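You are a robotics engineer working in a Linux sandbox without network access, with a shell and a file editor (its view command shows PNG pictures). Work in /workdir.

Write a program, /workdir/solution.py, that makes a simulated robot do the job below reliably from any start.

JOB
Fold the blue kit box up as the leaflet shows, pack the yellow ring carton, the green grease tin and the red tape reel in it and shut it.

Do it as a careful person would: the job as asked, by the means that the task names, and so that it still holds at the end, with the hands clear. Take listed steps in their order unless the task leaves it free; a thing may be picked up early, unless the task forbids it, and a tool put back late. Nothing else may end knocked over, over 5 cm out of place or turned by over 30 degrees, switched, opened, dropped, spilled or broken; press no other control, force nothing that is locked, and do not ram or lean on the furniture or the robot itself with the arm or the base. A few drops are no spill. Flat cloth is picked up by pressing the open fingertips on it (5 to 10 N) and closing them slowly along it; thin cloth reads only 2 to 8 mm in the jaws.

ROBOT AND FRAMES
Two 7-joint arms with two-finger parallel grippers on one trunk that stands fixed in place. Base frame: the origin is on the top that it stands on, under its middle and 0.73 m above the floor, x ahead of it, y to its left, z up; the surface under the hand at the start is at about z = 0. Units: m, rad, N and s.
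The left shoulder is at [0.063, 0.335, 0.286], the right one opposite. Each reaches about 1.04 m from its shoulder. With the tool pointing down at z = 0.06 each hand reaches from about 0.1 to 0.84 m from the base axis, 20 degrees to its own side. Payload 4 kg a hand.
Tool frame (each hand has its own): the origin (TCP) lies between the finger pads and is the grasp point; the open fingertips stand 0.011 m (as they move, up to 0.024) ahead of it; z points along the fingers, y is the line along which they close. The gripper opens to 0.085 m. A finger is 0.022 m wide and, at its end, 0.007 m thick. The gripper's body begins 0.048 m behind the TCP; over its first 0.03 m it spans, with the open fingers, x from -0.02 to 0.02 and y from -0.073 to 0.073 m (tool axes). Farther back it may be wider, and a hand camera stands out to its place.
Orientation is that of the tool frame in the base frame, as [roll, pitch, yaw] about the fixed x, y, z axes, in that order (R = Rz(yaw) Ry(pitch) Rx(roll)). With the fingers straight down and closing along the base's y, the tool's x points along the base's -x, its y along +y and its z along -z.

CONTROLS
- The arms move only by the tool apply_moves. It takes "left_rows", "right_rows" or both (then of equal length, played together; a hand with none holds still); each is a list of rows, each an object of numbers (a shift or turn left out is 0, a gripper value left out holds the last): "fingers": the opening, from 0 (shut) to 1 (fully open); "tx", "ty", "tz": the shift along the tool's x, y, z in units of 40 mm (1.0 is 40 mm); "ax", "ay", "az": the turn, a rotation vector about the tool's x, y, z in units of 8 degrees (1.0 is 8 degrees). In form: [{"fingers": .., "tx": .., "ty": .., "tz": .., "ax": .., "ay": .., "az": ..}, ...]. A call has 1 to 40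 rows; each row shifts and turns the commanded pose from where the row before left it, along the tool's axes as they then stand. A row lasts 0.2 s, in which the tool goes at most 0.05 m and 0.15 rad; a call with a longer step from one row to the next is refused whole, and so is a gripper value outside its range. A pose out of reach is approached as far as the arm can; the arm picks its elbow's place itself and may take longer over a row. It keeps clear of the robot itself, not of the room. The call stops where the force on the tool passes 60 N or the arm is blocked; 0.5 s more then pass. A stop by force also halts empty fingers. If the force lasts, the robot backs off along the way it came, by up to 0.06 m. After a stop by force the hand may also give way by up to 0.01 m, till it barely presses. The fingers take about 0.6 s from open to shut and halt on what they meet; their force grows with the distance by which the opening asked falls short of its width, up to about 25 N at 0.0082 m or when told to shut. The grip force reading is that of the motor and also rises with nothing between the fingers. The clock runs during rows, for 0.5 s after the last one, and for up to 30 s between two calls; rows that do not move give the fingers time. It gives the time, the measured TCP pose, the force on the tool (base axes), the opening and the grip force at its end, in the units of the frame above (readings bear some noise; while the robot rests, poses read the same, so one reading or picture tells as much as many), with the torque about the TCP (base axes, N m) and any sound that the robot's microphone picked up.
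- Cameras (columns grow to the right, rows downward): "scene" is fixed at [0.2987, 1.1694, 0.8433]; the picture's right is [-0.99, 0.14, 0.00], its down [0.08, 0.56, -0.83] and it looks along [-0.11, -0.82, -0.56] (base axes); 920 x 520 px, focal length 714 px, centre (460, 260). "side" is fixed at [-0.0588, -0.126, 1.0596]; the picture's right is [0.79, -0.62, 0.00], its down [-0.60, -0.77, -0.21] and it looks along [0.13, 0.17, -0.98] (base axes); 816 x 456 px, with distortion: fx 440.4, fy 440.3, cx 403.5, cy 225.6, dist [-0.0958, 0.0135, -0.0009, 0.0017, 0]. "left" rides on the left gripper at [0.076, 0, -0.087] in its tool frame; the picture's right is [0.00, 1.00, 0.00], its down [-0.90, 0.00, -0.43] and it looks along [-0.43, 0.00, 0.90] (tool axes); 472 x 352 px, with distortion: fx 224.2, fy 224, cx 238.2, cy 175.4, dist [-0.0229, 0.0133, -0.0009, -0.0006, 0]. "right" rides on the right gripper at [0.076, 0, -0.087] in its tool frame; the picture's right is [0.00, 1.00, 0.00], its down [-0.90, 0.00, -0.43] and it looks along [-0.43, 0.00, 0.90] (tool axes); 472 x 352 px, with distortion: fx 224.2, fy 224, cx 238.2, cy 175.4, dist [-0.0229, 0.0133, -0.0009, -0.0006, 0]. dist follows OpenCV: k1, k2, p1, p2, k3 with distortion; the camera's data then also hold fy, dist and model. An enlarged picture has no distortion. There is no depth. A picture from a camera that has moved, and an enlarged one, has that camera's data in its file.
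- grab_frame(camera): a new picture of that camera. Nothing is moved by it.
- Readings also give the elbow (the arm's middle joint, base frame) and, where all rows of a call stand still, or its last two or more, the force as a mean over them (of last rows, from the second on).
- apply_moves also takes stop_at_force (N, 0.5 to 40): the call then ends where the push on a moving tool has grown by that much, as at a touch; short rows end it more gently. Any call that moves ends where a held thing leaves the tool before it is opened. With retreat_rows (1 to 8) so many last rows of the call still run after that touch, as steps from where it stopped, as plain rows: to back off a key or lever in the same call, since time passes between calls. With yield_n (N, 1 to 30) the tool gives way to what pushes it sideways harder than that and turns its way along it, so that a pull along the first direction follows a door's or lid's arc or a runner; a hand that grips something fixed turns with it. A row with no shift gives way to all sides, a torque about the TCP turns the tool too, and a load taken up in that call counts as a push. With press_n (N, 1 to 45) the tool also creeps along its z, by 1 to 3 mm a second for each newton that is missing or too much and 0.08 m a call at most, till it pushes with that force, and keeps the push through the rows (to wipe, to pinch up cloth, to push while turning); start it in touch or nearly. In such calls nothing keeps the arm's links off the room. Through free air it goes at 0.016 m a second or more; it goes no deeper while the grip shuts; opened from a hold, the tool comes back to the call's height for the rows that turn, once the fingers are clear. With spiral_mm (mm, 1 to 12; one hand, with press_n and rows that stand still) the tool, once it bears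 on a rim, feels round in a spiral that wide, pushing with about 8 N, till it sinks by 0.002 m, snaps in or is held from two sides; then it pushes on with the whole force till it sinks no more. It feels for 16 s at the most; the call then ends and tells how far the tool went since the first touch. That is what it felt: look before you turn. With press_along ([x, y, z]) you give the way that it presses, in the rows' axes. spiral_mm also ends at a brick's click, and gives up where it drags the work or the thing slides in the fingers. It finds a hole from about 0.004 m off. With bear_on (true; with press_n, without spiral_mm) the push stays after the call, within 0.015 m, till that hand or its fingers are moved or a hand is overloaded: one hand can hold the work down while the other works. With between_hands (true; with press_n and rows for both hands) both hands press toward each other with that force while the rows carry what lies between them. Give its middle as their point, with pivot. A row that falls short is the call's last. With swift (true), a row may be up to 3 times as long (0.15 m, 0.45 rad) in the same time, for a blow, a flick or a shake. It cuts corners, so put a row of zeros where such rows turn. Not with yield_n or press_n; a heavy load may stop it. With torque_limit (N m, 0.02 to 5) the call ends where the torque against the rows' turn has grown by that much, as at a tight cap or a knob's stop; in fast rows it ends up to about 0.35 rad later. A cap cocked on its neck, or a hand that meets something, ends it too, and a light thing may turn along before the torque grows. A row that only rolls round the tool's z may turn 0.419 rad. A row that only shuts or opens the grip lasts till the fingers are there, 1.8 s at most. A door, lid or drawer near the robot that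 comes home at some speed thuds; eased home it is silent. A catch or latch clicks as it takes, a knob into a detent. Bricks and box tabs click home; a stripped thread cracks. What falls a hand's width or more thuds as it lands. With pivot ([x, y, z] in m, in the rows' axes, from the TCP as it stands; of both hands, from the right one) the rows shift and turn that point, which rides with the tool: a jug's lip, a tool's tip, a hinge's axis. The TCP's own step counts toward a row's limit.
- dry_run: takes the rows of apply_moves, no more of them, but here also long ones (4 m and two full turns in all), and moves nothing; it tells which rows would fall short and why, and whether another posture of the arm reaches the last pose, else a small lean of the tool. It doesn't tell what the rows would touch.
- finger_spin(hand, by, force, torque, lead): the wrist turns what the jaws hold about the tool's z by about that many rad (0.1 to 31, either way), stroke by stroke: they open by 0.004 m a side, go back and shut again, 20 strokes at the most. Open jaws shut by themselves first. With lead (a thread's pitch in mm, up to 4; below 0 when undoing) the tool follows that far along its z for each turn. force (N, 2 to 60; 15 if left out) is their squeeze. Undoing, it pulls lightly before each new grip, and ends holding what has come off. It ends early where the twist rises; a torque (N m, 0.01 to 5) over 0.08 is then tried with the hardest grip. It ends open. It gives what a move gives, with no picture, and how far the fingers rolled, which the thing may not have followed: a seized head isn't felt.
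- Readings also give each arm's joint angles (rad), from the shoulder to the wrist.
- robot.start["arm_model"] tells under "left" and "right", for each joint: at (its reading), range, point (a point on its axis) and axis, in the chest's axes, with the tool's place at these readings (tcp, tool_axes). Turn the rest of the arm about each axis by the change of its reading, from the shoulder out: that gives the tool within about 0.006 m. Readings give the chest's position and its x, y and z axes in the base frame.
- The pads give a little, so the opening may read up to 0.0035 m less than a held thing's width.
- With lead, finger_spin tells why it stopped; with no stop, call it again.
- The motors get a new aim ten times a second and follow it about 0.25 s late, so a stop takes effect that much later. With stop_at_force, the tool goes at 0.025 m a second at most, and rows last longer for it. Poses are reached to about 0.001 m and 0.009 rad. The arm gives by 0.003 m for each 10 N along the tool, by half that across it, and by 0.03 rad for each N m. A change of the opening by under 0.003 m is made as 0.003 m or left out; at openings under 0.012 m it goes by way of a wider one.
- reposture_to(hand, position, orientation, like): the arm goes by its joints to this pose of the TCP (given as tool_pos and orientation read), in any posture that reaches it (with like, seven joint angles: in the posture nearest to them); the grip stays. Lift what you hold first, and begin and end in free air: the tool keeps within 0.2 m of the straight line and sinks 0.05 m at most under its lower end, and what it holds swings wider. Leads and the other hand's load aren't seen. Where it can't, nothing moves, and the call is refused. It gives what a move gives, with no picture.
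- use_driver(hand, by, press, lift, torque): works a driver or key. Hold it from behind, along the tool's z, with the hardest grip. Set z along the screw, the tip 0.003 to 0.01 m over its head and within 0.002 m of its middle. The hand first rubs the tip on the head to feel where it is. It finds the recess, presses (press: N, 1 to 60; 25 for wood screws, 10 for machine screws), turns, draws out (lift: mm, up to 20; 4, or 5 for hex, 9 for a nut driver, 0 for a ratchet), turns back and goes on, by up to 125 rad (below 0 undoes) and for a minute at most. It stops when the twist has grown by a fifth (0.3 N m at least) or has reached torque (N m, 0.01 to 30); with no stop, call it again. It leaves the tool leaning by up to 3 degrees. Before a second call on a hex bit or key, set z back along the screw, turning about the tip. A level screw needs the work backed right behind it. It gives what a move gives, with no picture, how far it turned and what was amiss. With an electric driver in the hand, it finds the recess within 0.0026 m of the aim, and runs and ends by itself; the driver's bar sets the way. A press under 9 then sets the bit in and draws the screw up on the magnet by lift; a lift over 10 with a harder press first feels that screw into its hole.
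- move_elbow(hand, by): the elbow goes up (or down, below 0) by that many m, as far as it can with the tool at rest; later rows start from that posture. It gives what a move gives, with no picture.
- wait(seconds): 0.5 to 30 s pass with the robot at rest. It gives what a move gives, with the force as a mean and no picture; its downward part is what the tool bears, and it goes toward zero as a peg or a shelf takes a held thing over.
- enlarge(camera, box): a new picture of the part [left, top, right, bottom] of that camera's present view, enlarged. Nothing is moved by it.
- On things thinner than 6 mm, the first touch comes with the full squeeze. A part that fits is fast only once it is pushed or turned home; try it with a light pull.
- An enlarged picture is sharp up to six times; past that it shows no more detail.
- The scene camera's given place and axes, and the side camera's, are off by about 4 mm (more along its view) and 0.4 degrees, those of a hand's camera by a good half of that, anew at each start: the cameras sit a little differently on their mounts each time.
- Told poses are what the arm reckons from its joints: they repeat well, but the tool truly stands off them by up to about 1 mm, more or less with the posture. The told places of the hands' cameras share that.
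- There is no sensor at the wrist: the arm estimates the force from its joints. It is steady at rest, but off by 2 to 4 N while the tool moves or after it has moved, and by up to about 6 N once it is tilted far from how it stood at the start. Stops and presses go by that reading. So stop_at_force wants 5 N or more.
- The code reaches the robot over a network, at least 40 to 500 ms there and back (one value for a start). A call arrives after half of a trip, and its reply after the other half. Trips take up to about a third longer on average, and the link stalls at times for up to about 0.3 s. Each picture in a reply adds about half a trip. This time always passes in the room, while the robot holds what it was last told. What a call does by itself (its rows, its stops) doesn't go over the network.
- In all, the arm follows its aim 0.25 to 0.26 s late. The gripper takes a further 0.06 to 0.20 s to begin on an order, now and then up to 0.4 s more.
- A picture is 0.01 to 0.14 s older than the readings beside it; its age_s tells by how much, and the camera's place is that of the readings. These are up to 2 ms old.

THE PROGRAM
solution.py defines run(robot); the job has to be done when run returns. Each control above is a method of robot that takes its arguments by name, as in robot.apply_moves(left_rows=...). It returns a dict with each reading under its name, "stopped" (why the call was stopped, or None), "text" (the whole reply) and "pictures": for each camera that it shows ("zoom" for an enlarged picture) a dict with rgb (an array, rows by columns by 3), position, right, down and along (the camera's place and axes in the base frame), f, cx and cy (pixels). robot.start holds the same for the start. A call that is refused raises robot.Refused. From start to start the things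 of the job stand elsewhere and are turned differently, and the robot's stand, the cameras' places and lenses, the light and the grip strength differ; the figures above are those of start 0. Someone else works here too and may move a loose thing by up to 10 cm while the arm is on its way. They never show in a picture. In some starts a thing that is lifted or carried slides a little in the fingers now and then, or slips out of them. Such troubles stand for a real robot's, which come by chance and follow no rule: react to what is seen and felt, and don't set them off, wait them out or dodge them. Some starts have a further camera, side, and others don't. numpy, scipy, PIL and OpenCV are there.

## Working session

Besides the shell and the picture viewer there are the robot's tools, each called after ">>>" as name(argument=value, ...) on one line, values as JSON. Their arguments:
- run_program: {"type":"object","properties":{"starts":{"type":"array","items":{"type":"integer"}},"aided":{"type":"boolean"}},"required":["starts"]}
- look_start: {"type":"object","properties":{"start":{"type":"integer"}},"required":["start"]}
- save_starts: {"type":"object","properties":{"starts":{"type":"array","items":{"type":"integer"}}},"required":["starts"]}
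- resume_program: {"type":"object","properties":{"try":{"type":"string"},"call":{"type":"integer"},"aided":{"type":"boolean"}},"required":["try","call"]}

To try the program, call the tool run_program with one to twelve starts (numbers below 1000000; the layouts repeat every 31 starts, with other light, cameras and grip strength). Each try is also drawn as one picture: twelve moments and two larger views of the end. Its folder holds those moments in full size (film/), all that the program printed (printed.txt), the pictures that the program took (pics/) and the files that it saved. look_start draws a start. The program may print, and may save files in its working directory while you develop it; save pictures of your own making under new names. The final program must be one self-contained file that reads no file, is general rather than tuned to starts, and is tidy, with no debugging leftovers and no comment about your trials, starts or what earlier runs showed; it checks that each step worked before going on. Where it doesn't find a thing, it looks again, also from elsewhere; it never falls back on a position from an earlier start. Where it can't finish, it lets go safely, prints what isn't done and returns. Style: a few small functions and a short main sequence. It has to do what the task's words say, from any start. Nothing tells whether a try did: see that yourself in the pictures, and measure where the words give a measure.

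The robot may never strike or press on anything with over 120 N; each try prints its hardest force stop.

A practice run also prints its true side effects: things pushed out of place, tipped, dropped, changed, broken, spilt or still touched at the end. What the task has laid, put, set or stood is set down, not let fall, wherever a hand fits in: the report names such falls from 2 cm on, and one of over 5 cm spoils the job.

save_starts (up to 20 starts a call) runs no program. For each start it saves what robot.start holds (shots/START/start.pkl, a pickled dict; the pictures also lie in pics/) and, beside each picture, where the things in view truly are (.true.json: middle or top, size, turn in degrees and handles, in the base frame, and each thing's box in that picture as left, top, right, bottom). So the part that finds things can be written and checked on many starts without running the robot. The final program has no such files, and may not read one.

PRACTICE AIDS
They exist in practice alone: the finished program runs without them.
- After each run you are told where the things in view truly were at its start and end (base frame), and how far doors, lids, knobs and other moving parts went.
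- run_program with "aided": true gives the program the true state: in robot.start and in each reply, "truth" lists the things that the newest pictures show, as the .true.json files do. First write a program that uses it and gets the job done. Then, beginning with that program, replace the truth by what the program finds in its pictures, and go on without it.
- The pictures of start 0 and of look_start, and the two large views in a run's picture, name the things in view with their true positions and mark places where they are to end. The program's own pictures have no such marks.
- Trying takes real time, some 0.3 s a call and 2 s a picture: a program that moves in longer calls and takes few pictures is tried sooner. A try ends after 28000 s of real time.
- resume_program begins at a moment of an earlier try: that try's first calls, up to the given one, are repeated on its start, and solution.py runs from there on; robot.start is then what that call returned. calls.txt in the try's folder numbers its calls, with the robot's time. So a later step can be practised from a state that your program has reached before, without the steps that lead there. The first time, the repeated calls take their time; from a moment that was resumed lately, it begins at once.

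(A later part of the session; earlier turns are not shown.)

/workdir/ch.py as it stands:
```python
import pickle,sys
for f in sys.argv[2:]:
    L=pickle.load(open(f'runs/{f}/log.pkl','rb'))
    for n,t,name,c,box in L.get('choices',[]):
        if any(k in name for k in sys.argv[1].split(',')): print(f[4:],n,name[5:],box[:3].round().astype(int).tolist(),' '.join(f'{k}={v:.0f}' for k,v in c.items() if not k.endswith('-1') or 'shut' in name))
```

>>> run_program(starts=[63,69,74,82,72,88,64,76], aided=true)

```text
start 63: the program ran to its end; ended at 675 s after 318 calls; force stops 0; side effects: none; picture: runs/100_start63/film.png
truly, at the start (base frame, m): blue kit box middle [0.257, -0.273, 0.002], turned -128.0 degrees; yellow ring carton middle [0.01, -0.135, 0.009], turned 41.0 degrees; blue kit box inside top [0.258, -0.274, 0.003], turned -128.0 degrees; green grease tin middle [0.52, -0.548, 0.009], turned 113.0 degrees; red tape reel middle [0.379, -0.621, 0.009], turned 129.0 degrees; leaflet middle [0.423, -0.084, 0.133], turned -49.0 degrees; blue kit box right lid wing middle [0.358, -0.468, 0.002], turned to 0.0 degrees (shut 90.0, open 0.0); blue kit box lid flap middle [0.484, -0.45, 0.002], turned to 0.0 degrees (shut 90.0, open 0.0); blue kit box lid middle [0.412, -0.394, 0.002], turned to 0.0 degrees (shut 90.0, open 0.0); blue kit box right back ear middle [0.274, -0.414, 0.002], turned to 0.0 degrees (shut 90.0, open 0.0); blue kit box left lid wing middle [0.471, -0.323, 0.002], turned to 0.0 degrees (shut 90.0, open 0.0); blue kit box back wall middle [0.336, -0.335, 0.002], turned to -0.0 degrees (shut 90.0, open 0.0); blue kit box left back ear middle [0.398, -0.255, 0.002], turned to 0.0 degrees (shut 90.0, open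 0.0); blue kit box left side middle [0.319, -0.193, 0.002], turned to 0.0 degrees (shut 90.0, open 0.0); blue kit box right side middle [0.194, -0.353, 0.002], turned to 0.0 degrees (shut 90.0, open 0.0); blue kit box left front ear middle [0.238, -0.13, 0.002], turned to 0.0 degrees (shut 90.0, open 0.0)
truly, at the end (base frame, m): blue kit box middle [0.273, -0.279, 0.002], turned -136.0 degrees; yellow ring carton middle [0.3, -0.309, 0.012], turned 44.0 degrees; blue kit box inside top [0.275, -0.281, 0.003], turned -136.0 degrees; green grease tin middle [0.275, -0.246, 0.012], turned 165.0 degrees; red tape reel middle [0.231, -0.289, 0.012], turned -56.0 degrees; blue kit box wall top middle [0.219, -0.223, 0.04], turned to 93.4 degrees (shut 90.0, open 0.0); blue kit box back wall middle [0.331, -0.339, 0.021], turned to 86.9 degrees (shut 90.0, open 0.0); blue kit box lid flap middle [0.224, -0.229, 0.022], turned to 85.1 degrees (shut 90.0, open 0.0); blue kit box front wall middle [0.216, -0.221, 0.021], turned to 89.2 degrees (shut 90.0, open 0.0); blue kit box inner wall middle [0.221, -0.226, 0.021], turned to 85.5 degrees (shut 90.0, open 0.0); blue kit box right back ear middle [0.286, -0.377, 0.021], turned to 89.2 degrees (shut 90.0, open 0.0); blue kit box left back ear middle [0.371, -0.294, 0.021], turned to 89.2 degrees (shut 90.0, open 0.0); blue kit box lid middle [0.278, -0.284, 0.039], turned to 94.2 degrees (shut 90.0, open 0.0); blue kit box right front ear middle [0.178, -0.263, 0.021], turned to 89.5 degrees (shut 90.0, open 0.0); blue kit box left front ear middle [0.26, -0.183, 0.021], turned to 89.5 degrees (shut 90.0, open 0.0); blue kit box right lid wing middle [0.223, -0.335, 0.024], turned to 96.7 degrees (shut 90.0, open 0.0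)
truly, parts that move: blue kit box right lid wing turns from 90 (shut) to 0 (open) degrees: 0 at the start, 0 to 168.5 on the way, 96.7 at the end; blue kit box lid flap turns from 90 (shut) to 0 (open) degrees: 0 at the start, 0 to 94.8 on the way, 85.1 at the end; blue kit box lid turns from 90 (shut) to 0 (open) degrees: 0 at the start, -0.4 to 94.2 on the way, 94.2 at the end; blue kit box right back ear turns from 90 (shut) to 0 (open) degrees: 0 at the start, -42 to 89.8 on the way, 89.2 at the end; blue kit box left lid wing turns from 90 (shut) to 0 (open) degrees: 0 at the start, 0 to 151.4 on the way, 91.6 at the end; blue kit box back wall turns from 90 (shut) to 0 (open) degrees: -0 at the start, -0.2 to 90.5 on the way, 86.9 at the end; blue kit box left back ear turns from 90 (shut) to 0 (open) degrees: 0 at the start, -38.8 to 89.8 on the way, 89.2 at the end; blue kit box left side turns from 90 (shut) to 0 (open) degrees: 0 at the start, 0 to 146.6 on the way, 89.6 at the end
[23] ls R18/3>89   [46] set tin R4/30 [60] move L2/16 [69] rs R6/10>91   [87] lfe L2/15>85,90  >85,90   [106] rbe R3/16>88,91   [119] lbe L9/2>86,90   [131] rfe R9/7>84,91   [144] move L1/15 [151] fw L3/10>89,94,85  clicks2 [176] rlw R10/2>98   [195] llw R15/9>92   [218] lf R7/13>50   [238] raise R3/17>26,-0   [255] pack carton L5/3 [269] pack tin R5/7 [286] pack reel R3/14 [304] shut R4/9 ! bw 96/87,l 84/94;>87,94,85   The box is folded, packed and shut.
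end 675s cpu 62

start 69: the program ran to its end; ended at 672 s after 319 calls; force stops 0; side effects: none; picture: runs/100_start69/film.png
truly, at the start (base frame, m): blue kit box middle [0.246, -0.23, 0.002], turned -128.0 degrees; yellow ring carton middle [0.014, -0.212, 0.009], turned -115.0 degrees; blue kit box inside top [0.248, -0.231, 0.003], turned -128.0 degrees; green grease tin middle [0.476, -0.517, 0.009], turned -178.0 degrees; red tape reel middle [0.577, -0.588, 0.009], turned -39.0 degrees; leaflet middle [0.426, -0.027, 0.133], turned -43.0 degrees; blue kit box left side middle [0.309, -0.15, 0.002], turned to 0.0 degrees (shut 90.0, open 0.0); blue kit box left front ear middle [0.227, -0.088, 0.002], turned to 0.0 degrees (shut 90.0, open 0.0); blue kit box left back ear middle [0.388, -0.212, 0.002], turned to 0.0 degrees (shut 90.0, open 0.0); blue kit box front wall middle [0.166, -0.168, 0.002], turned to -0.0 degrees (shut 90.0, open 0.0); blue kit box left lid wing middle [0.461, -0.28, 0.002], turned to 0.0 degrees (shut 90.0, open 0.0); blue kit box back wall middle [0.326, -0.292, 0.002], turned to -0.0 degrees (shut 90.0, open 0.0); blue kit box wall top middle [0.148, -0.154, 0.002], turned to 0.0 degrees (shut 90.0, open 0.0); blue kit box inner wall middle [0.131, -0.14, 0.002], turned to 0.0 degrees (shut 90.0, open 0.0); blue kit box right lid wing middle [0.348, -0.425, 0.002], turned to 0.0 degrees (shut 90.0, open 0.0); blue kit box lid flap middle [0.474, -0.407, 0.002], turned to 0.0 degrees (shut 90.0, open 0.0)
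truly, at the end (base frame, m): blue kit box middle [0.254, -0.197, 0.002], turned -138.0 degrees; yellow ring carton middle [0.279, -0.229, 0.012], turned 42.0 degrees; blue kit box inside top [0.255, -0.199, 0.003], turned -138.0 degrees; green grease tin middle [0.257, -0.17, 0.012], turned -129.0 degrees; red tape reel middle [0.21, -0.202, 0.012], turned -33.0 degrees; blue kit box wall top middle [0.202, -0.139, 0.04], turned to 93.4 degrees (shut 90.0, open 0.0); blue kit box back wall middle [0.31, -0.259, 0.021], turned to 86.9 degrees (shut 90.0, open 0.0); blue kit box lid flap middle [0.207, -0.145, 0.023], turned to 85.3 degrees (shut 90.0, open 0.0); blue kit box front wall middle [0.199, -0.137, 0.021], turned to 89.2 degrees (shut 90.0, open 0.0); blue kit box inner wall middle [0.204, -0.142, 0.021], turned to 85.6 degrees (shut 90.0, open 0.0); blue kit box left back ear middle [0.351, -0.216, 0.021], turned to 89.3 degrees (shut 90.0, open 0.0); blue kit box right back ear middle [0.263, -0.295, 0.02], turned to 89.3 degrees (shut 90.0, open 0.0); blue kit box lid middle [0.259, -0.203, 0.039], turned to 94.0 degrees (shut 90.0, open 0.0); blue kit box left front ear middle [0.244, -0.101, 0.021], turned to 89.5 degrees (shut 90.0, open 0.0); blue kit box right front ear middle [0.159, -0.177, 0.02], turned to 89.5 degrees (shut 90.0, open 0.0); blue kit box left lid wing middle [0.313, -0.15, 0.025], turned to 96.3 degrees (shut 90.0, open 0.0)
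truly, parts that move: blue kit box left side turns from 90 (shut) to 0 (open) degrees: 0 at the start, 0 to 146.5 on the way, 89.7 at the end; blue kit box left front ear turns from 90 (shut) to 0 (open) degrees: 0 at the start, -41.5 to 91.1 on the way, 89.5 at the end; blue kit box left back ear turns from 90 (shut) to 0 (open) degrees: 0 at the start, -41.5 to 89.8 on the way, 89.3 at the end; blue kit box front wall turns from 90 (shut) to 0 (open) degrees: -0 at the start, -0 to 90.8 on the way, 89.2 at the end; blue kit box left lid wing turns from 90 (shut) to 0 (open) degrees: 0 at the start, 0 to 164.2 on the way, 96.3 at the end; blue kit box back wall turns from 90 (shut) to 0 (open) degrees: -0 at the start, -0.2 to 90.5 on the way, 86.9 at the end; blue kit box wall top turns from 90 (shut) to 0 (open) degrees: 0 at the start, 0 to 93.6 on the way, 93.4 at the end; blue kit box inner wall turns from 90 (shut) to 0 (open) degrees: 0 at the start, 0 to 102.6 on the way, 85.6 at the end
[23] ls L3/13>90   [38] move L0/28 [45] rs R5/10>91   [63] lfe L2/14>87,90  >87,90   [80] lbe L3/14>87,90   [92] rbe R6/9>88,91   [108] rfe R7/7>85,91  >85,91   [127] move L1/17 [135] fw L6/6>89,94,85  clicks2 [161] rlw R8/9 ! rlw 81/96;>96   [182] move R2/15 [190] llw L6/8 ! llw 82/97;>97   [209] lf R4/14 ! llw 79/97; ! llw 79/97;>50   [228] raise R3/15 ! llw 81/97; ! llw 82/97;>25,-0   [242] pack carton L7/5 [258] pack tin R4/14 ! llw 89/97; [278] pack reel R5/11 [295] move L2/17 [303] shut R5/7>87,94,85   The box is folded, packed and shut.
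end 672s cpu 68

start 74: the program ran to its end; ended at 611 s after 295 calls; force stops 0; side effects: none; picture: runs/100_start74/film.png
truly, at the start (base frame, m): blue kit box middle [0.229, -0.37, 0.002], turned -131.0 degrees; yellow ring carton middle [0.053, -0.154, 0.009], turned 156.0 degrees; blue kit box inside top [0.23, -0.371, 0.003], turned -131.0 degrees; green grease tin middle [0.611, -0.403, 0.009], turned -173.0 degrees; red tape reel middle [0.452, -0.687, 0.009], turned -151.0 degrees; leaflet middle [0.446, -0.026, 0.133], turned -49.0 degrees; blue kit box lid flap middle [0.446, -0.561, 0.002], turned to 0.0 degrees (shut 90.0, open 0.0); blue kit box lid middle [0.377, -0.501, 0.002], turned to 0.0 degrees (shut 90.0, open 0.0); blue kit box left lid wing middle [0.44, -0.433, 0.002], turned to 0.0 degrees (shut 90.0, open 0.0); blue kit box right lid wing middle [0.318, -0.571, 0.002], turned to 0.0 degrees (shut 90.0, open 0.0); blue kit box back wall middle [0.305, -0.437, 0.002], turned to -0.0 degrees (shut 90.0, open 0.0); blue kit box left back ear middle [0.371, -0.361, 0.002], turned to 0.0 degrees (shut 90.0, open 0.0); blue kit box right back ear middle [0.238, -0.512, 0.002], turned to 0.0 degrees (shut 90.0, open 0.0); blue kit box left side middle [0.296, -0.294, 0.002], turned to 0.0 degrees (shut 90.0, open 0.0); blue kit box right side middle [0.162, -0.446, 0.002], turned to 0.0 degrees (shut 90.0, open 0.0); blue kit box front wall middle [0.153, -0.303, 0.002], turned to -0.0 degrees (shut 90.0, open 0.0)
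truly, at the end (base frame, m): blue kit box middle [0.278, -0.27, 0.002], turned -129.0 degrees; yellow ring carton middle [0.31, -0.295, 0.012], turned -130.0 degrees; blue kit box inside top [0.279, -0.271, 0.003], turned -129.0 degrees; green grease tin middle [0.274, -0.24, 0.012], turned 108.0 degrees; blue kit box wall top middle [0.217, -0.22, 0.04], turned to 93.4 degrees (shut 90.0, open 0.0); blue kit box back wall middle [0.342, -0.322, 0.021], turned to 86.9 degrees (shut 90.0, open 0.0); blue kit box lid flap middle [0.224, -0.226, 0.022], turned to 85.0 degrees (shut 90.0, open 0.0); blue kit box front wall middle [0.215, -0.218, 0.021], turned to 89.2 degrees (shut 90.0, open 0.0); blue kit box inner wall middle [0.22, -0.223, 0.021], turned to 85.5 degrees (shut 90.0, open 0.0); blue kit box right back ear middle [0.302, -0.365, 0.02], turned to 89.4 degrees (shut 90.0, open 0.0); blue kit box left back ear middle [0.376, -0.274, 0.021], turned to 89.3 degrees (shut 90.0, open 0.0); blue kit box lid middle [0.283, -0.275, 0.039], turned to 94.3 degrees (shut 90.0, open 0.0); blue kit box left front ear middle [0.253, -0.176, 0.021], turned to 89.5 degrees (shut 90.0, open 0.0); blue kit box right lid wing middle [0.234, -0.332, 0.024], turned to 96.0 degrees (shut 90.0, open 0.0); blue kit box left lid wing middle [0.33, -0.214, 0.024], turned to 90.6 degrees (shut 90.0, open 0.0); blue kit box right side middle [0.227, -0.333, 0.021], turned to 91.5 degrees (shut 90.0, open 0.0)
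truly, parts that move: blue kit box lid flap turns from 90 (shut) to 0 (open) degrees: 0 at the start, 0 to 95.7 on the way, 85 at the end; blue kit box lid turns from 90 (shut) to 0 (open) degrees: 0 at the start, -0.6 to 94.3 on the way, 94.3 at the end; blue kit box left lid wing turns from 90 (shut) to 0 (open) degrees: 0 at the start, 0 to 147.6 on the way, 90.6 at the end; blue kit box right lid wing turns from 90 (shut) to 0 (open) degrees: 0 at the start, 0 to 169.9 on the way, 96 at the end; blue kit box back wall turns from 90 (shut) to 0 (open) degrees: -0 at the start, -0.3 to 90.6 on the way, 86.9 at the end; blue kit box left back ear turns from 90 (shut) to 0 (open) degrees: 0 at the start, -40.5 to 89.8 on the way, 89.3 at the end; blue kit box right back ear turns from 90 (shut) to 0 (open) degrees: 0 at the start, -69.6 to 89.8 on the way, 89.4 at the end; blue kit box left side turns from 90 (shut) to 0 (open) degrees: 0 at the start, 0 to 145.3 on the way, 89.9 at the end
[25] ls L4/13>89   [43] move L0/24 [50] rs R6/13>92   [67] rbe R5/6>89,92   [80] lbe L3/11>85,89   [91] lfe L7/11>89,82  >89,82   [109] rfe R13/9>89,92   [123] move L1/15 [132] fw L6/6>89,94,85  clicks2 [157] rlw R10/6 ! rlw 80/96;>96   [176] llw R12/2>91   [198] lf R9/7>50   [220] raise R1/15>21,8   [232] pack carton L3/21 [250] pack tin R5/7 [264] pack reel R3/16 [282] shut R1/17 ! bw 95/87,l 86/94;>87,94,85   The box is folded, packed and shut.
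end 610s cpu 53

start 82: the program ran to its end; ended at 697 s after 335 calls; force stops 0; side effects: none; picture: runs/100_start82/film.png
truly, at the start (base frame, m): blue kit box middle [0.339, -0.378, 0.002], turned 38.0 degrees; yellow ring carton middle [0.025, -0.197, 0.009], turned 168.0 degrees; blue kit box inside top [0.338, -0.377, 0.003], turned 38.0 degrees; green grease tin middle [0.485, -0.674, 0.009], turned 107.0 degrees; red tape reel middle [0.651, -0.416, 0.009], turned 98.0 degrees; leaflet middle [0.508, -0.1, 0.133], turned -42.0 degrees; blue kit box right lid wing middle [0.288, -0.164, 0.002], turned to 0.0 degrees (shut 90.0, open 0.0); blue kit box right back ear middle [0.356, -0.237, 0.002], turned to 0.0 degrees (shut 90.0, open 0.0); blue kit box front wall middle [0.402, -0.458, 0.002], turned to -0.0 degrees (shut 90.0, open 0.0); blue kit box wall top middle [0.416, -0.475, 0.002], turned to 0.0 degrees (shut 90.0, open 0.0); blue kit box left front ear middle [0.324, -0.521, 0.002], turned to 0.0 degrees (shut 90.0, open 0.0); blue kit box inner wall middle [0.43, -0.493, 0.002], turned to 0.0 degrees (shut 90.0, open 0.0); blue kit box lid flap middle [0.161, -0.151, 0.002], turned to 0.0 degrees (shut 90.0, open 0.0); blue kit box left side middle [0.26, -0.441, 0.002], turned to 0.0 degrees (shut 90.0, open 0.0); blue kit box lid middle [0.217, -0.223, 0.002], turned to 0.0 degrees (shut 90.0, open 0.0); blue kit box right front ear middle [0.482, -0.396, 0.002], turned to 0.0 degrees (shut 90.0, open 0.0)
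truly, at the end (base frame, m): blue kit box middle [0.394, -0.313, 0.002], turned 54.0 degrees; yellow ring carton middle [0.362, -0.29, 0.012], turned 54.0 degrees; blue kit box inside top [0.392, -0.312, 0.003], turned 54.0 degrees; green grease tin middle [0.395, -0.353, 0.012], turned -146.0 degrees; red tape reel middle [0.428, -0.303, 0.012], turned -35.0 degrees; blue kit box wall top middle [0.457, -0.359, 0.04], turned to 94.8 degrees (shut 90.0, open 0.0); blue kit box back wall middle [0.327, -0.264, 0.021], turned to 86.8 degrees (shut 90.0, open 0.0); blue kit box lid flap middle [0.45, -0.354, 0.023], turned to 85.1 degrees (shut 90.0, open 0.0); blue kit box front wall middle [0.46, -0.361, 0.021], turned to 89.3 degrees (shut 90.0, open 0.0); blue kit box inner wall middle [0.454, -0.357, 0.021], turned to 84.1 degrees (shut 90.0, open 0.0); blue kit box left back ear middle [0.296, -0.314, 0.02], turned to 89.3 degrees (shut 90.0, open 0.0); blue kit box right back ear middle [0.366, -0.218, 0.021], turned to 89.3 degrees (shut 90.0, open 0.0); blue kit box lid middle [0.388, -0.308, 0.039], turned to 94.1 degrees (shut 90.0, open 0.0); blue kit box left lid wing middle [0.345, -0.371, 0.025], turned to 96.7 degrees (shut 90.0, open 0.0); blue kit box right lid wing middle [0.436, -0.247, 0.024], turned to 87.3 degrees (shut 90.0, open 0.0); blue kit box left side middle [0.346, -0.378, 0.021], turned to 90.9 degrees (shut 90.0, open 0.0)
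truly, parts that move: blue kit box right lid wing turns from 90 (shut) to 0 (open) degrees: 0 at the start, 0 to 157.4 on the way, 87.3 at the end; blue kit box right back ear turns from 90 (shut) to 0 (open) degrees: 0 at the start, -39.7 to 89.8 on the way, 89.3 at the end; blue kit box front wall turns from 90 (shut) to 0 (open) degrees: -0 at the start, -0 to 90.7 on the way, 89.3 at the end; blue kit box wall top turns from 90 (shut) to 0 (open) degrees: 0 at the start, 0 to 95.1 on the way, 94.8 at the end; blue kit box left front ear turns from 90 (shut) to 0 (open) degrees: 0 at the start, -41.7 to 90 on the way, 89.5 at the end; blue kit box inner wall turns from 90 (shut) to 0 (open) degrees: 0 at the start, 0 to 105.2 on the way, 84.1 at the end; blue kit box lid flap turns from 90 (shut) to 0 (open) degrees: 0 at the start, 0 to 88.6 on the way, 85.1 at the end; blue kit box left side turns from 90 (shut) to 0 (open) degrees: 0 at the start, 0 to 147.9 on the way, 90.9 at the end
[28] rs L7/8>89   [45] move R1/15 [53] ls R7/11>90   [72] lfe R4/16>89,90   [86] rbe L2/15>87,89   [98] lbe R8/11>87,91   [113] rfe L11/8>87,89   [125] fw R7/15>89,95,84  clicks2 [153] llw R10/2>98   [172] rlw L6/5>87   [191] move R1/35 [199] lf L2/14>45   [214] move R4/6 [221] raise L6/3>25,0   [233] set carton R12/10 (drift 141 short 2 @238) <248 cruise<travel<perform8 l[292,3,314]F[-2,1,0] r[331,-330,322]F[1,0,0]> Trouble: stopped in row 5 (right hand): the held thing left the tool; the commanded pose is now the measured one
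[267] pack carton R2/19 [281] pack tin R1/15 [297] pack reel R3/9 [312] move R2/15 [320] shut L3/10 ! bw 95/87,l 85/94;>87,94,85   The box is folded, packed and shut.
end 696s cpu 67

start 72: the program ran to its end; ended at 798 s after 330 calls; force stops 0; side effects: none; picture: runs/100_start72/film.png
truly, at the start (base frame, m): blue kit box middle [0.138, 0.168, 0.002], turned 6.0 degrees; yellow ring carton middle [0.131, -0.155, 0.009], turned 42.0 degrees; blue kit box inside top [0.137, 0.169, 0.003], turned 6.0 degrees; green grease tin middle [0.247, 0.491, 0.009], turned -49.0 degrees; red tape reel middle [0.134, 0.536, 0.009], turned -20.0 degrees; blue kit box right front ear middle [0.249, 0.077, 0.002], turned to 0.0 degrees (shut 90.0, open 0.0); blue kit box right side middle [0.238, 0.179, 0.002], turned to 0.0 degrees (shut 90.0, open 0.0); blue kit box wall top middle [0.151, 0.044, 0.002], turned to 0.0 degrees (shut 90.0, open 0.0); blue kit box front wall middle [0.149, 0.067, 0.002], turned to -0.0 degrees (shut 90.0, open 0.0); blue kit box inner wall middle [0.154, 0.022, 0.002], turned to 0.0 degrees (shut 90.0, open 0.0); blue kit box right back ear middle [0.227, 0.279, 0.002], turned to 0.0 degrees (shut 90.0, open 0.0); blue kit box right lid wing middle [0.207, 0.377, 0.002], turned to 0.0 degrees (shut 90.0, open 0.0); blue kit box lid flap middle [0.106, 0.455, 0.002], turned to 0.0 degrees (shut 90.0, open 0.0)
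truly, at the end (base frame, m): blue kit box middle [0.202, -0.26, 0.002], turned 3.0 degrees; yellow ring carton middle [0.197, -0.223, 0.012], turned 3.0 degrees; blue kit box inside top [0.202, -0.259, 0.003], turned 3.0 degrees; red tape reel middle [0.242, -0.28, 0.012], turned 57.0 degrees; blue kit box wall top middle [0.207, -0.339, 0.04], turned to 93.3 degrees (shut 90.0, open 0.0); blue kit box right back ear middle [0.256, -0.178, 0.02], turned to 89.4 degrees (shut 90.0, open 0.0); blue kit box back wall middle [0.197, -0.178, 0.021], turned to 86.9 degrees (shut 90.0, open 0.0); blue kit box front wall middle [0.207, -0.342, 0.021], turned to 89.3 degrees (shut 90.0, open 0.0); blue kit box inner wall middle [0.207, -0.335, 0.021], turned to 85.7 degrees (shut 90.0, open 0.0); blue kit box lid flap middle [0.206, -0.33, 0.021], turned to 84.6 degrees (shut 90.0, open 0.0); blue kit box lid middle [0.202, -0.253, 0.038], turned to 94.7 degrees (shut 90.0, open 0.0); blue kit box left front ear middle [0.15, -0.342, 0.021], turned to 89.5 degrees (shut 90.0, open 0.0); blue kit box left back ear middle [0.139, -0.185, 0.021], turned to 89.3 degrees (shut 90.0, open 0.0); blue kit box right lid wing middle [0.277, -0.251, 0.024], turned to 97.0 degrees (shut 90.0, open 0.0); blue kit box right side middle [0.283, -0.255, 0.021], turned to 91.9 degrees (shut 90.0, open 0.0); blue kit box left lid wing middle [0.127, -0.26, 0.024], turned to 95.9 degrees (shut 90.0, open 0.0)
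truly, parts that move: blue kit box right front ear turns from 90 (shut) to 0 (open) degrees: 0 at the start, -40.4 to 91 on the way, 89.5 at the end; blue kit box right side turns from 90 (shut) to 0 (open) degrees: 0 at the start, 0 to 145.7 on the way, 91.9 at the end; blue kit box wall top turns from 90 (shut) to 0 (open) degrees: 0 at the start, 0 to 93.8 on the way, 93.3 at the end; blue kit box front wall turns from 90 (shut) to 0 (open) degrees: -0 at the start, -0 to 90.8 on the way, 89.3 at the end; blue kit box inner wall turns from 90 (shut) to 0 (open) degrees: 0 at the start, 0 to 100.7 on the way, 85.7 at the end; blue kit box right back ear turns from 90 (shut) to 0 (open) degrees: 0 at the start, -40.4 to 89.7 on the way, 89.4 at the end; blue kit box right lid wing turns from 90 (shut) to 0 (open) degrees: 0 at the start, 0 to 167.2 on the way, 97 at the end; blue kit box lid flap turns from 90 (shut) to 0 (open) degrees: 0 at the start, 0 to 91.8 on the way, 84.6 at the end
[24] rs R9/2>89   [44] move R2/16 [55] ls R23/-1>90   [72] rfe L5/10>86,90   [86] lfe R10/6>91,90   [98] rbe R19/0>88,90   [112] move R3/20 [122] lbe R5/10>91,91   [135] fw R16/-1>89,94,85  clicks2 [159] move R2/15 [167] rlw L9/3 ! rlw 81/98;>98 mv7  [186] move L0/25 [194] llw R6/7 ! llw 83/96;>96   [213] set carton R9/4 [227] move L1/21 [235] lf L9/1>47   [254] raise L10/8>28,-0   [267] pack carton R5/14 [280] pack tin L3/11 [296] pack reel L7/15 [316] shut L17/9>87,95,85   The box is folded, packed and shut.
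end 797s cpu 130

start 88: the program ran to its end; ended at 975 s after 479 calls; force stops 0; side effects: none; picture: runs/100_start88/film.png
truly, at the start (base frame, m): blue kit box middle [0.05, -0.165, 0.002], turned 5.0 degrees; yellow ring carton middle [0.173, -0.435, 0.009], turned 96.0 degrees; blue kit box inside top [0.05, -0.164, 0.003], turned 5.0 degrees; green grease tin middle [0.072, 0.201, 0.009], turned 55.0 degrees; red tape reel middle [0.229, 0.181, 0.009], turned 151.0 degrees; blue kit box right side middle [0.151, -0.156, 0.002], turned to 0.0 degrees (shut 90.0, open 0.0); blue kit box right back ear middle [0.142, -0.056, 0.002], turned to 0.0 degrees (shut 90.0, open 0.0)
truly, at the end (base frame, m): blue kit box middle [0.214, -0.386, 0.002], turned -2.0 degrees; yellow ring carton middle [0.211, -0.346, 0.012], turned 178.0 degrees; blue kit box inside top [0.214, -0.385, 0.003], turned -2.0 degrees; red tape reel middle [0.254, -0.419, 0.012], turned 90.0 degrees; blue kit box wall top middle [0.212, -0.465, 0.041], turned to 90.6 degrees (shut 90.0, open 0.0); blue kit box back wall middle [0.217, -0.304, 0.021], turned to 86.9 degrees (shut 90.0, open 0.0); blue kit box lid flap middle [0.212, -0.457, 0.022], turned to 85.0 degrees (shut 90.0, open 0.0); blue kit box left back ear middle [0.158, -0.306, 0.02], turned to 89.4 degrees (shut 90.0, open 0.0); blue kit box inner wall middle [0.212, -0.461, 0.021], turned to 88.3 degrees (shut 90.0, open 0.0); blue kit box front wall middle [0.212, -0.468, 0.021], turned to 89.2 degrees (shut 90.0, open 0.0); blue kit box right back ear middle [0.276, -0.31, 0.021], turned to 89.3 degrees (shut 90.0, open 0.0); blue kit box lid middle [0.214, -0.379, 0.039], turned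 to 94.3 degrees (shut 90.0, open 0.0); blue kit box right lid wing middle [0.29, -0.384, 0.024], turned to 96.7 degrees (shut 90.0, open 0.0); blue kit box right side middle [0.296, -0.389, 0.021], turned to 89.2 degrees (shut 90.0, open 0.0); blue kit box left lid wing middle [0.138, -0.379, 0.024], turned to 92.9 degrees (shut 90.0, open 0.0); blue kit box left side middle [0.133, -0.384, 0.021], turned to 91.5 degrees (shut 90.0, open 0.0)
truly, parts that move: blue kit box right side turns from 90 (shut) to 0 (open) degrees: 0 at the start, 0 to 146.7 on the way, 89.2 at the end; blue kit box right back ear turns from 90 (shut) to 0 (open) degrees: 0 at the start, -41.2 to 90 on the way, 89.3 at the end; blue kit box right front ear turns from 90 (shut) to 0 (open) degrees: 0 at the start, -41.2 to 90 on the way, 89.5 at the end; blue kit box right lid wing turns from 90 (shut) to 0 (open) degrees: 0 at the start, 0 to 165.7 on the way, 96.7 at the end; blue kit box back wall turns from 90 (shut) to 0 (open) degrees: -0 at the start, -0.2 to 90.7 on the way, 86.9 at the end; blue kit box front wall turns from 90 (shut) to 0 (open) degrees: -0 at the start, -0 to 90.7 on the way, 89.2 at the end; blue kit box lid turns from 90 (shut) to 0 (open) degrees: 0 at the start, -0.4 to 94.3 on the way, 94.3 at the end; blue kit box wall top turns from 90 (shut) to 0 (open) degrees: 0 at the start, 0 to 90.8 on the way, 90.6 at the end
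[29] ls L19/5 (drift 131 short 1 @38) !LOST x 31/50,y -29/-165,yaw 189/365; Trouble: the box is not as it was
 !LOST x 31/50,y -29/-165,yaw 189/365;[80] rs L7/7>90   [99] set reel R6/18 [120] move L2/14 [128] ls L15/-1 ! y -155/-158; ! ls 85/92;>92   [146] rbe R2/14>88,90   [160] rfe R4/11>85,90   [172] lbe L9/0 ! rbe 95/88;>90,92   [184] lfe L21/1 ! y -155/-158; ! y -155/-158;>93,92   [201] move R2/15 [209] fw L17/1 ! rfe 81/90;>89,91,88  clicks2 [234] move R2/14 [242] rlw R8/3 Trouble: the edge has slipped off the pad
[269] rlw R11/7 ! rlw 82/97;>97   [292] move L2/19 ! rlw 82/97; [300] llw R7/3 ! y -121/-124;>93   [320] lf R17/1>34   [341] lf L5/13 ! y -125/-128; ! y -125/-128;>46   [355] raise R6/14 ! y -125/-128;>25,-0   [369] pack carton R7/13 [386] pack tin R7/13 <393 cruise<travel<perform8 l[445,282,284]F[0,-2,1] r[193,116,246]F[-1,3,-1]> Trouble: stopped in row 6 (right hand): the held thing left the tool; the commanded pose is now the measured one
[421] pack tin R6/14 [435] pack reel R4/16 ! tape reel seen off 4;  [452] move L4/15 ! rfe 80/90; ! rfe 80/90; [463] shut L5/15 ! rfe 82/90;>87,94,85   The box is folded, packed and shut.
end 975s cpu 143

start 64: the program ran to its end; ended at 969 s after 440 calls; force stops 1, the hardest at 60 N; side effects: none; picture: runs/100_start64/film.png
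truly, at the start (base frame, m): blue kit box middle [0.107, -0.17, 0.002], turned 164.0 degrees; yellow ring carton middle [0.179, 0.061, 0.009], turned -179.0 degrees; blue kit box inside top [0.107, -0.171, 0.003], turned 164.0 degrees; green grease tin middle [0.151, -0.65, 0.009], turned 105.0 degrees; red tape reel middle [0.276, -0.555, 0.009], turned -164.0 degrees; leaflet middle [0.437, -0.208, 0.133], turned -87.0 degrees; blue kit box left front ear middle [0.232, -0.098, 0.002], turned to 0.0 degrees (shut 90.0, open 0.0); blue kit box left side middle [0.205, -0.197, 0.002], turned to 0.0 degrees (shut 90.0, open 0.0); blue kit box inner wall middle [0.147, -0.028, 0.002], turned to 0.0 degrees (shut 90.0, open 0.0); blue kit box wall top middle [0.141, -0.05, 0.002], turned to 0.0 degrees (shut 90.0, open 0.0); blue kit box front wall middle [0.135, -0.072, 0.002], turned to -0.0 degrees (shut 90.0, open 0.0); blue kit box left lid wing middle [0.141, -0.387, 0.002], turned to 0.0 degrees (shut 90.0, open 0.0)
truly, at the end (base frame, m): blue kit box middle [0.042, 0.156, 0.002], turned -106.0 degrees; yellow ring carton middle [0.078, 0.142, 0.012], turned -105.0 degrees; blue kit box inside top [0.043, 0.155, 0.003], turned -106.0 degrees; green grease tin middle [0.025, 0.182, 0.012], turned 173.0 degrees; red tape reel middle [0.006, 0.124, 0.012], turned -78.0 degrees; blue kit box wall top middle [-0.034, 0.177, 0.04], turned to 93.5 degrees (shut 90.0, open 0.0); blue kit box back wall middle [0.121, 0.134, 0.021], turned to 86.8 degrees (shut 90.0, open 0.0); blue kit box left back ear middle [0.133, 0.192, 0.021], turned to 89.2 degrees (shut 90.0, open 0.0); blue kit box lid flap middle [-0.026, 0.175, 0.022], turned to 85.0 degrees (shut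 90.0, open 0.0); blue kit box inner wall middle [-0.03, 0.176, 0.021], turned to 85.5 degrees (shut 90.0, open 0.0); blue kit box front wall middle [-0.037, 0.178, 0.021], turned to 89.2 degrees (shut 90.0, open 0.0); blue kit box right back ear middle [0.102, 0.078, 0.021], turned to 89.3 degrees (shut 90.0, open 0.0); blue kit box lid middle [0.049, 0.154, 0.039], turned to 94.3 degrees (shut 90.0, open 0.0); blue kit box right lid wing middle [0.026, 0.082, 0.024], turned to 94.4 degrees (shut 90.0, open 0.0); blue kit box right side middle [0.02, 0.078, 0.021], turned to 90.3 degrees (shut 90.0, open 0.0); blue kit box left lid wing middle [0.067, 0.228, 0.024], turned to 91.9 degrees (shut 90.0, open 0.0)
truly, parts that move: blue kit box left front ear turns from 90 (shut) to 0 (open) degrees: 0 at the start, -42 to 91.1 on the way, 89.5 at the end; blue kit box left side turns from 90 (shut) to 0 (open) degrees: 0 at the start, 0 to 149.4 on the way, 89.6 at the end; blue kit box inner wall turns from 90 (shut) to 0 (open) degrees: 0 at the start, 0 to 96.7 on the way, 85.5 at the end; blue kit box wall top turns from 90 (shut) to 0 (open) degrees: 0 at the start, 0 to 98 on the way, 93.5 at the end; blue kit box front wall turns from 90 (shut) to 0 (open) degrees: -0 at the start, -0 to 90.8 on the way, 89.2 at the end; blue kit box left lid wing turns from 90 (shut) to 0 (open) degrees: 0 at the start, 0 to 163.3 on the way, 91.9 at the end; blue kit box left back ear turns from 90 (shut) to 0 (open) degrees: 0 at the start, -42 to 90.1 on the way, 89.2 at the end; blue kit box right front ear turns from 90 (shut) to 0 (open) degrees: 0 at the start, -41.1 to 97.9 on the way, 89.5 at the end
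[24] move L2/17 [31] ls R9/4>91   [50] move L2/15 [58] rs L9/2>90   [75] rfe L8/2 <83 perform15 l[146,-98,35]F[0,-1,0] r[249,-212,29]F[2,-3,1]> Trouble: stopped in row 26 (right hand): the force on the tool passed its limit at 60 N (the readings are from after th
[92] rfe L6/6>89,90   [106] set carton R10/15 Trouble: the ring carton is not in the fingers
[135] move L3/16 [144] lfe R3/14>90,91   [157] lbe L10/13 (drift 146 short 1 @159)>88,91   [171] move L1/15 [181] rbe L8/6>87,90   [195] fw L10/5>89,94,85  clicks2 [221] move L3/15 [229] llw R13/3>92   [248] set carton L14/0 Trouble: the ring carton is not in the fingers
[280] set carton L18/0 [294] move L3/8 [301] rlw L6/5 ! rlw 83/94;>94   [317] move R2/15 ! rlw 83/94; [327] lf L7/11>46   [349] raise R11/3>27,-0   [363] pack carton R2/20 [379] pack tin R5/8 [398] pack reel R4/12 [415] move R8/13 [422] shut R11/0>87,94,85   The box is folded, packed and shut.
end 968s cpu 148

start 76: the program ran to its end; ended at 852 s after 361 calls; force stops 0; side effects: none; picture: runs/100_start76/film.png
truly, at the start (base frame, m): blue kit box middle [0.15, -0.143, 0.002], turned 176.0 degrees; yellow ring carton middle [0.14, 0.153, 0.009], turned -41.0 degrees; blue kit box inside top [0.15, -0.144, 0.003], turned 176.0 degrees; green grease tin middle [0.098, -0.57, 0.009], turned 134.0 degrees; red tape reel middle [-0.002, -0.47, 0.009], turned -51.0 degrees; leaflet middle [0.445, -0.283, 0.133], turned -97.0 degrees; blue kit box left front ear middle [0.257, -0.047, 0.002], turned to 0.0 degrees (shut 90.0, open 0.0); blue kit box left side middle [0.251, -0.149, 0.002], turned to 0.0 degrees (shut 90.0, open 0.0); blue kit box left lid wing middle [0.229, -0.348, 0.002], turned to 0.0 degrees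 (shut 90.0, open 0.0)
truly, at the end (base frame, m): blue kit box middle [0.293, 0.082, 0.002], turned 71.0 degrees; yellow ring carton middle [0.252, 0.093, 0.012], turned 75.0 degrees; blue kit box inside top [0.291, 0.082, 0.003], turned 71.0 degrees; red tape reel middle [0.326, 0.103, 0.012], turned 163.0 degrees; blue kit box wall top middle [0.367, 0.057, 0.04], turned to 93.6 degrees (shut 90.0, open 0.0); blue kit box back wall middle [0.214, 0.108, 0.021], turned to 86.9 degrees (shut 90.0, open 0.0); blue kit box left back ear middle [0.199, 0.051, 0.021], turned to 89.3 degrees (shut 90.0, open 0.0); blue kit box lid flap middle [0.359, 0.059, 0.022], turned to 85.0 degrees (shut 90.0, open 0.0); blue kit box front wall middle [0.37, 0.056, 0.021], turned to 89.3 degrees (shut 90.0, open 0.0); blue kit box inner wall middle [0.363, 0.058, 0.021], turned to 85.4 degrees (shut 90.0, open 0.0); blue kit box lid middle [0.286, 0.084, 0.039], turned to 94.4 degrees (shut 90.0, open 0.0); blue kit box right back ear middle [0.237, 0.162, 0.02], turned to 89.4 degrees (shut 90.0, open 0.0); blue kit box right front ear middle [0.385, 0.111, 0.02], turned to 89.5 degrees (shut 90.0, open 0.0); blue kit box right lid wing middle [0.312, 0.155, 0.024], turned to 96.1 degrees (shut 90.0, open 0.0); blue kit box right side middle [0.318, 0.158, 0.021], turned to 91.9 degrees (shut 90.0, open 0.0); blue kit box left lid wing middle [0.264, 0.013, 0.024], turned to 99.4 degrees (shut 90.0, open 0.0)
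truly, parts that move: blue kit box left front ear turns from 90 (shut) to 0 (open) degrees: 0 at the start, -41.8 to 90.7 on the way, 89.5 at the end; blue kit box left side turns from 90 (shut) to 0 (open) degrees: 0 at the start, 0 to 147.8 on the way, 90.2 at the end; blue kit box left lid wing turns from 90 (shut) to 0 (open) degrees: 0 at the start, 0 to 166.3 on the way, 99.4 at the end; blue kit box left back ear turns from 90 (shut) to 0 (open) degrees: 0 at the start, -41.8 to 90 on the way, 89.3 at the end; blue kit box front wall turns from 90 (shut) to 0 (open) degrees: -0 at the start, -0 to 90.7 on the way, 89.3 at the end; blue kit box wall top turns from 90 (shut) to 0 (open) degrees: 0 at the start, 0 to 93.9 on the way, 93.6 at the end; blue kit box inner wall turns from 90 (shut) to 0 (open) degrees: 0 at the start, 0 to 101.3 on the way, 85.4 at the end; blue kit box back wall turns from 90 (shut) to 0 (open) degrees: -0 at the start, -0.2 to 90.6 on the way, 86.9 at the end
[22] ls R14/1>90   [45] move L7/15 [54] rs R7/9>90   [75] rfe L2/15>91,90   [88] rbe R5/9>90,90   [101] lfe L8/1>90,91   [112] lbe R13/4>89,91   [129] fw L5/7>89,94,85  clicks2 [151] llw L8/11>11 mv6  [169] llw L9/5 ! llw 82/100;>100   [189] move R1/16 [197] move R0/16 ! llw 64/100; [205] rlw L7/3 ! llw 69/100; ! rlw 81/96;>96   [225] move L1/17 [233] lf L4/14>47   [255] raise R3/15>26,-0   [270] pack carton R1/21 [286] pack tin R5/8 [305] move L1/30 [313] pack reel R9/0 (drift 164 short 1 @317) [335] move L2/23 [344] shut L9/6 (drift 125 short 1 @347)>87,94,85   The box is folded, packed and shut.
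end 851s cpu 99
```

View /workdir/runs/100_start82/film.png

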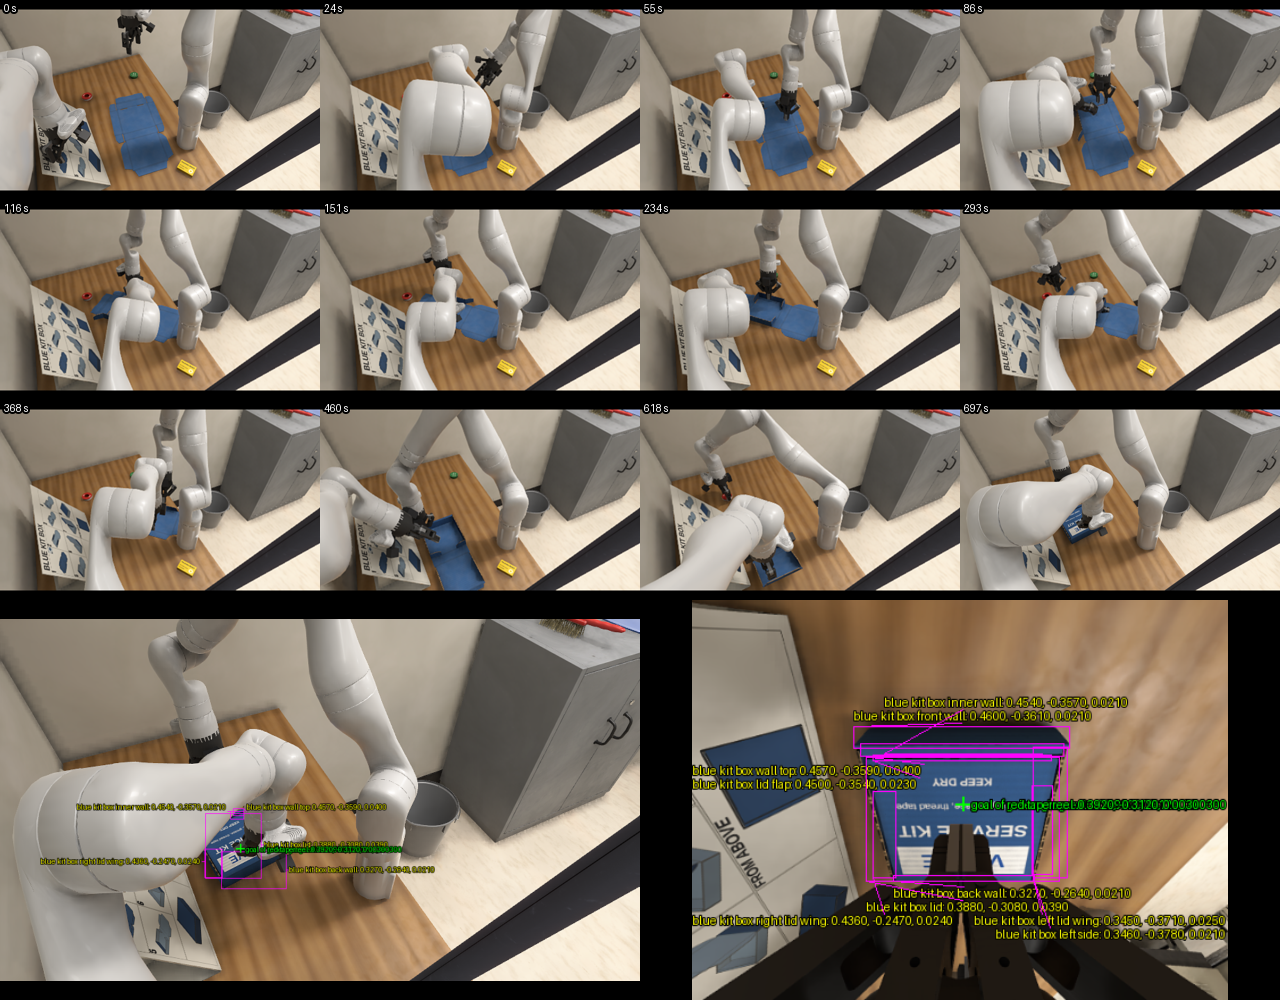

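```bash
cd /workdir; cat > il.py <<'E'
import pickle,numpy as np,sys
np.set_printoptions(precision=1,suppress=True)
L=pickle.load(open(f'/workdir/runs/{sys.argv[1]}/log.pkl','rb')); last=None
for l in L['looks']:
    if l['kind']=='item' and sys.argv[2] in l['name'] and l['true']:
        t=l['true']; f=l['fit']; k=(tuple(t['centre']),t['yaw'])
        if k!=last or l['reach']<100: print(l['pics'],l['reach'],l['ok'],f[:2,3],round(np.degrees(np.arctan2(f[1,0],f[0,0]))),np.array(t['centre'])*1000,t['yaw'],t['at'])
        last=k
E
python ch.py carton 100_start64 100_start82 100_start72; python il.py 100_start64 carton; python il.py 100_start82 carton;  python il.py 100_start88 tin; python ch.py "right front ear" 100_start64; cat runs/100_start82/printed.txt | tail -3 | cut -c1-100; sed -n '244,252p' runs/100_start82/calls.txt
```

```text
start64 106 he ring carton aside [218, -178, -172] side=-1 grip_yaw=180 put_yaw=-188 lean=2 skew=-4 x=361 y=-600
start64 248 he ring carton aside [218, -26, 175] side=1 grip_yaw=180 put_yaw=116 lean=-10 skew=23 x=431 y=241
start64 280 he ring carton aside [217, -29, 175] side=1 grip_yaw=180 put_yaw=91 lean=-15 skew=30 x=416 y=184
start64 363 the ring carton [128, 192, -157] side=-1 grip_yaw=0 put_yaw=180 lean=-0 skew=0 x=-0 y=39
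start82 233 he ring carton aside [343, -248, 46] side=-1 grip_yaw=0 put_yaw=-77 lean=38 skew=7 x=462 y=-439
start82 267 the ring carton [344, -247, 47] side=-1 grip_yaw=0 put_yaw=0 lean=4 skew=0 x=-0 y=39
start72 213 he ring carton aside [212, -24, 0] side=-1 grip_yaw=0 put_yaw=-41 lean=17 skew=0 x=248 y=-416
start72 267 the ring carton [202, -260, 5] side=-1 grip_yaw=0 put_yaw=0 lean=20 skew=0 x=-1 y=38
[16, 17] 130 False [189.   52.3] 2 [179.  61.   9.] -179.0 53.9
[40] 22 True [177.3  61.5] 1 [179.  61.   9.] -179.0 255.6
[43, 44] 130 False [177.3  61.5] 1 [251. 103.   9.] -178.0 275.3
[83] 22 True [250.7 103.2] 2 [251. 103.   9.] -178.0 582.7
[88, 89] 130 False [429.7 244.1] -64 [254.  93.   9.] -159.0 609.4
[96] 22 True [255.2  93. ] 22 [254.  93.   9.] -159.0 633.1
[99, 100] 30 True [415.7 187. ] 91 [416. 187.   9.] -90.0 648.7
[121] 22 True [415.4 189.6] 90 [416. 187.   9.] -90.0 807.4
[124, 125] 30 True [141.9 157.3] 22 [142. 156.  12.] -157.0 826.8
[16, 17] 130 False [  23.5 -196.2] 168 [  25. -197.    9.] 168.0 78.7
[70] 22 True [  25.2 -198.5] 168 [  25. -197.    9.] 168.0 512.5
[73, 74] 130 False [ 331.  -329.6] 11 [ 375. -408.    9.] 65.0 542.1
[81] 22 True [ 374.3 -408.4] 64 [ 375. -408.    9.] 65.0 564.9
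[84, 85] 30 True [ 313.1 -221.9] 46 [ 315. -220.   12.] 47.0 579.5
[30, 31] 130 False [ 69.4 201.6] -15 [ 72. 201.   9.] 55.0 140.2
[114] 22 True [ 75.1 200.1] -15 [ 72. 201.   9.] 55.0 806.9
[117, 118] 130 False [193.  116.3] -41 [179. 194.   9.] 81.0 829.0
[129] 22 True [177.2 197.2] -41 [179. 194.   9.] 81.0 855.3
[132, 133] 30 True [ 165.7 -146.3] -63 [ 167. -149.   12.] 62.0 871.8
start64 75 the right front ear [214, -159, -176] side=1 hold_x=-19 hold_y=40 hold_yaw=126 hold_lean=28 hold_sway=3 push_yaw=83 push_lean=12 push_sway=4
start64 92 the right front ear [217, -177, -172] side=1 hold_x=-4 hold_y=45 hold_yaw=-190 hold_lean=19 hold_sway=-2 push_yaw=77 push_lean=4 push_sway=0
[28] rs L7/8>89   [45] move R1/15 [53] ls R7/11>90   [72] lfe R4/16>89,90   [86] rbe L2/15>87,89   [
[267] pack carton R2/19 [281] pack tin R1/15 [297] pack reel R3/9 [312] move R2/15 [320] shut L3/10 
end 696s cpu 67
244 521.3 s apply_moves
245 523.3 s reposture_to
246 526.0 s apply_moves
247 528.1 s reposture_to
248 529.6 s apply_moves
249 531.1 s apply_moves
250 532.5 s apply_moves
251 535.6 s apply_moves
252 538.1 s apply_moves
```

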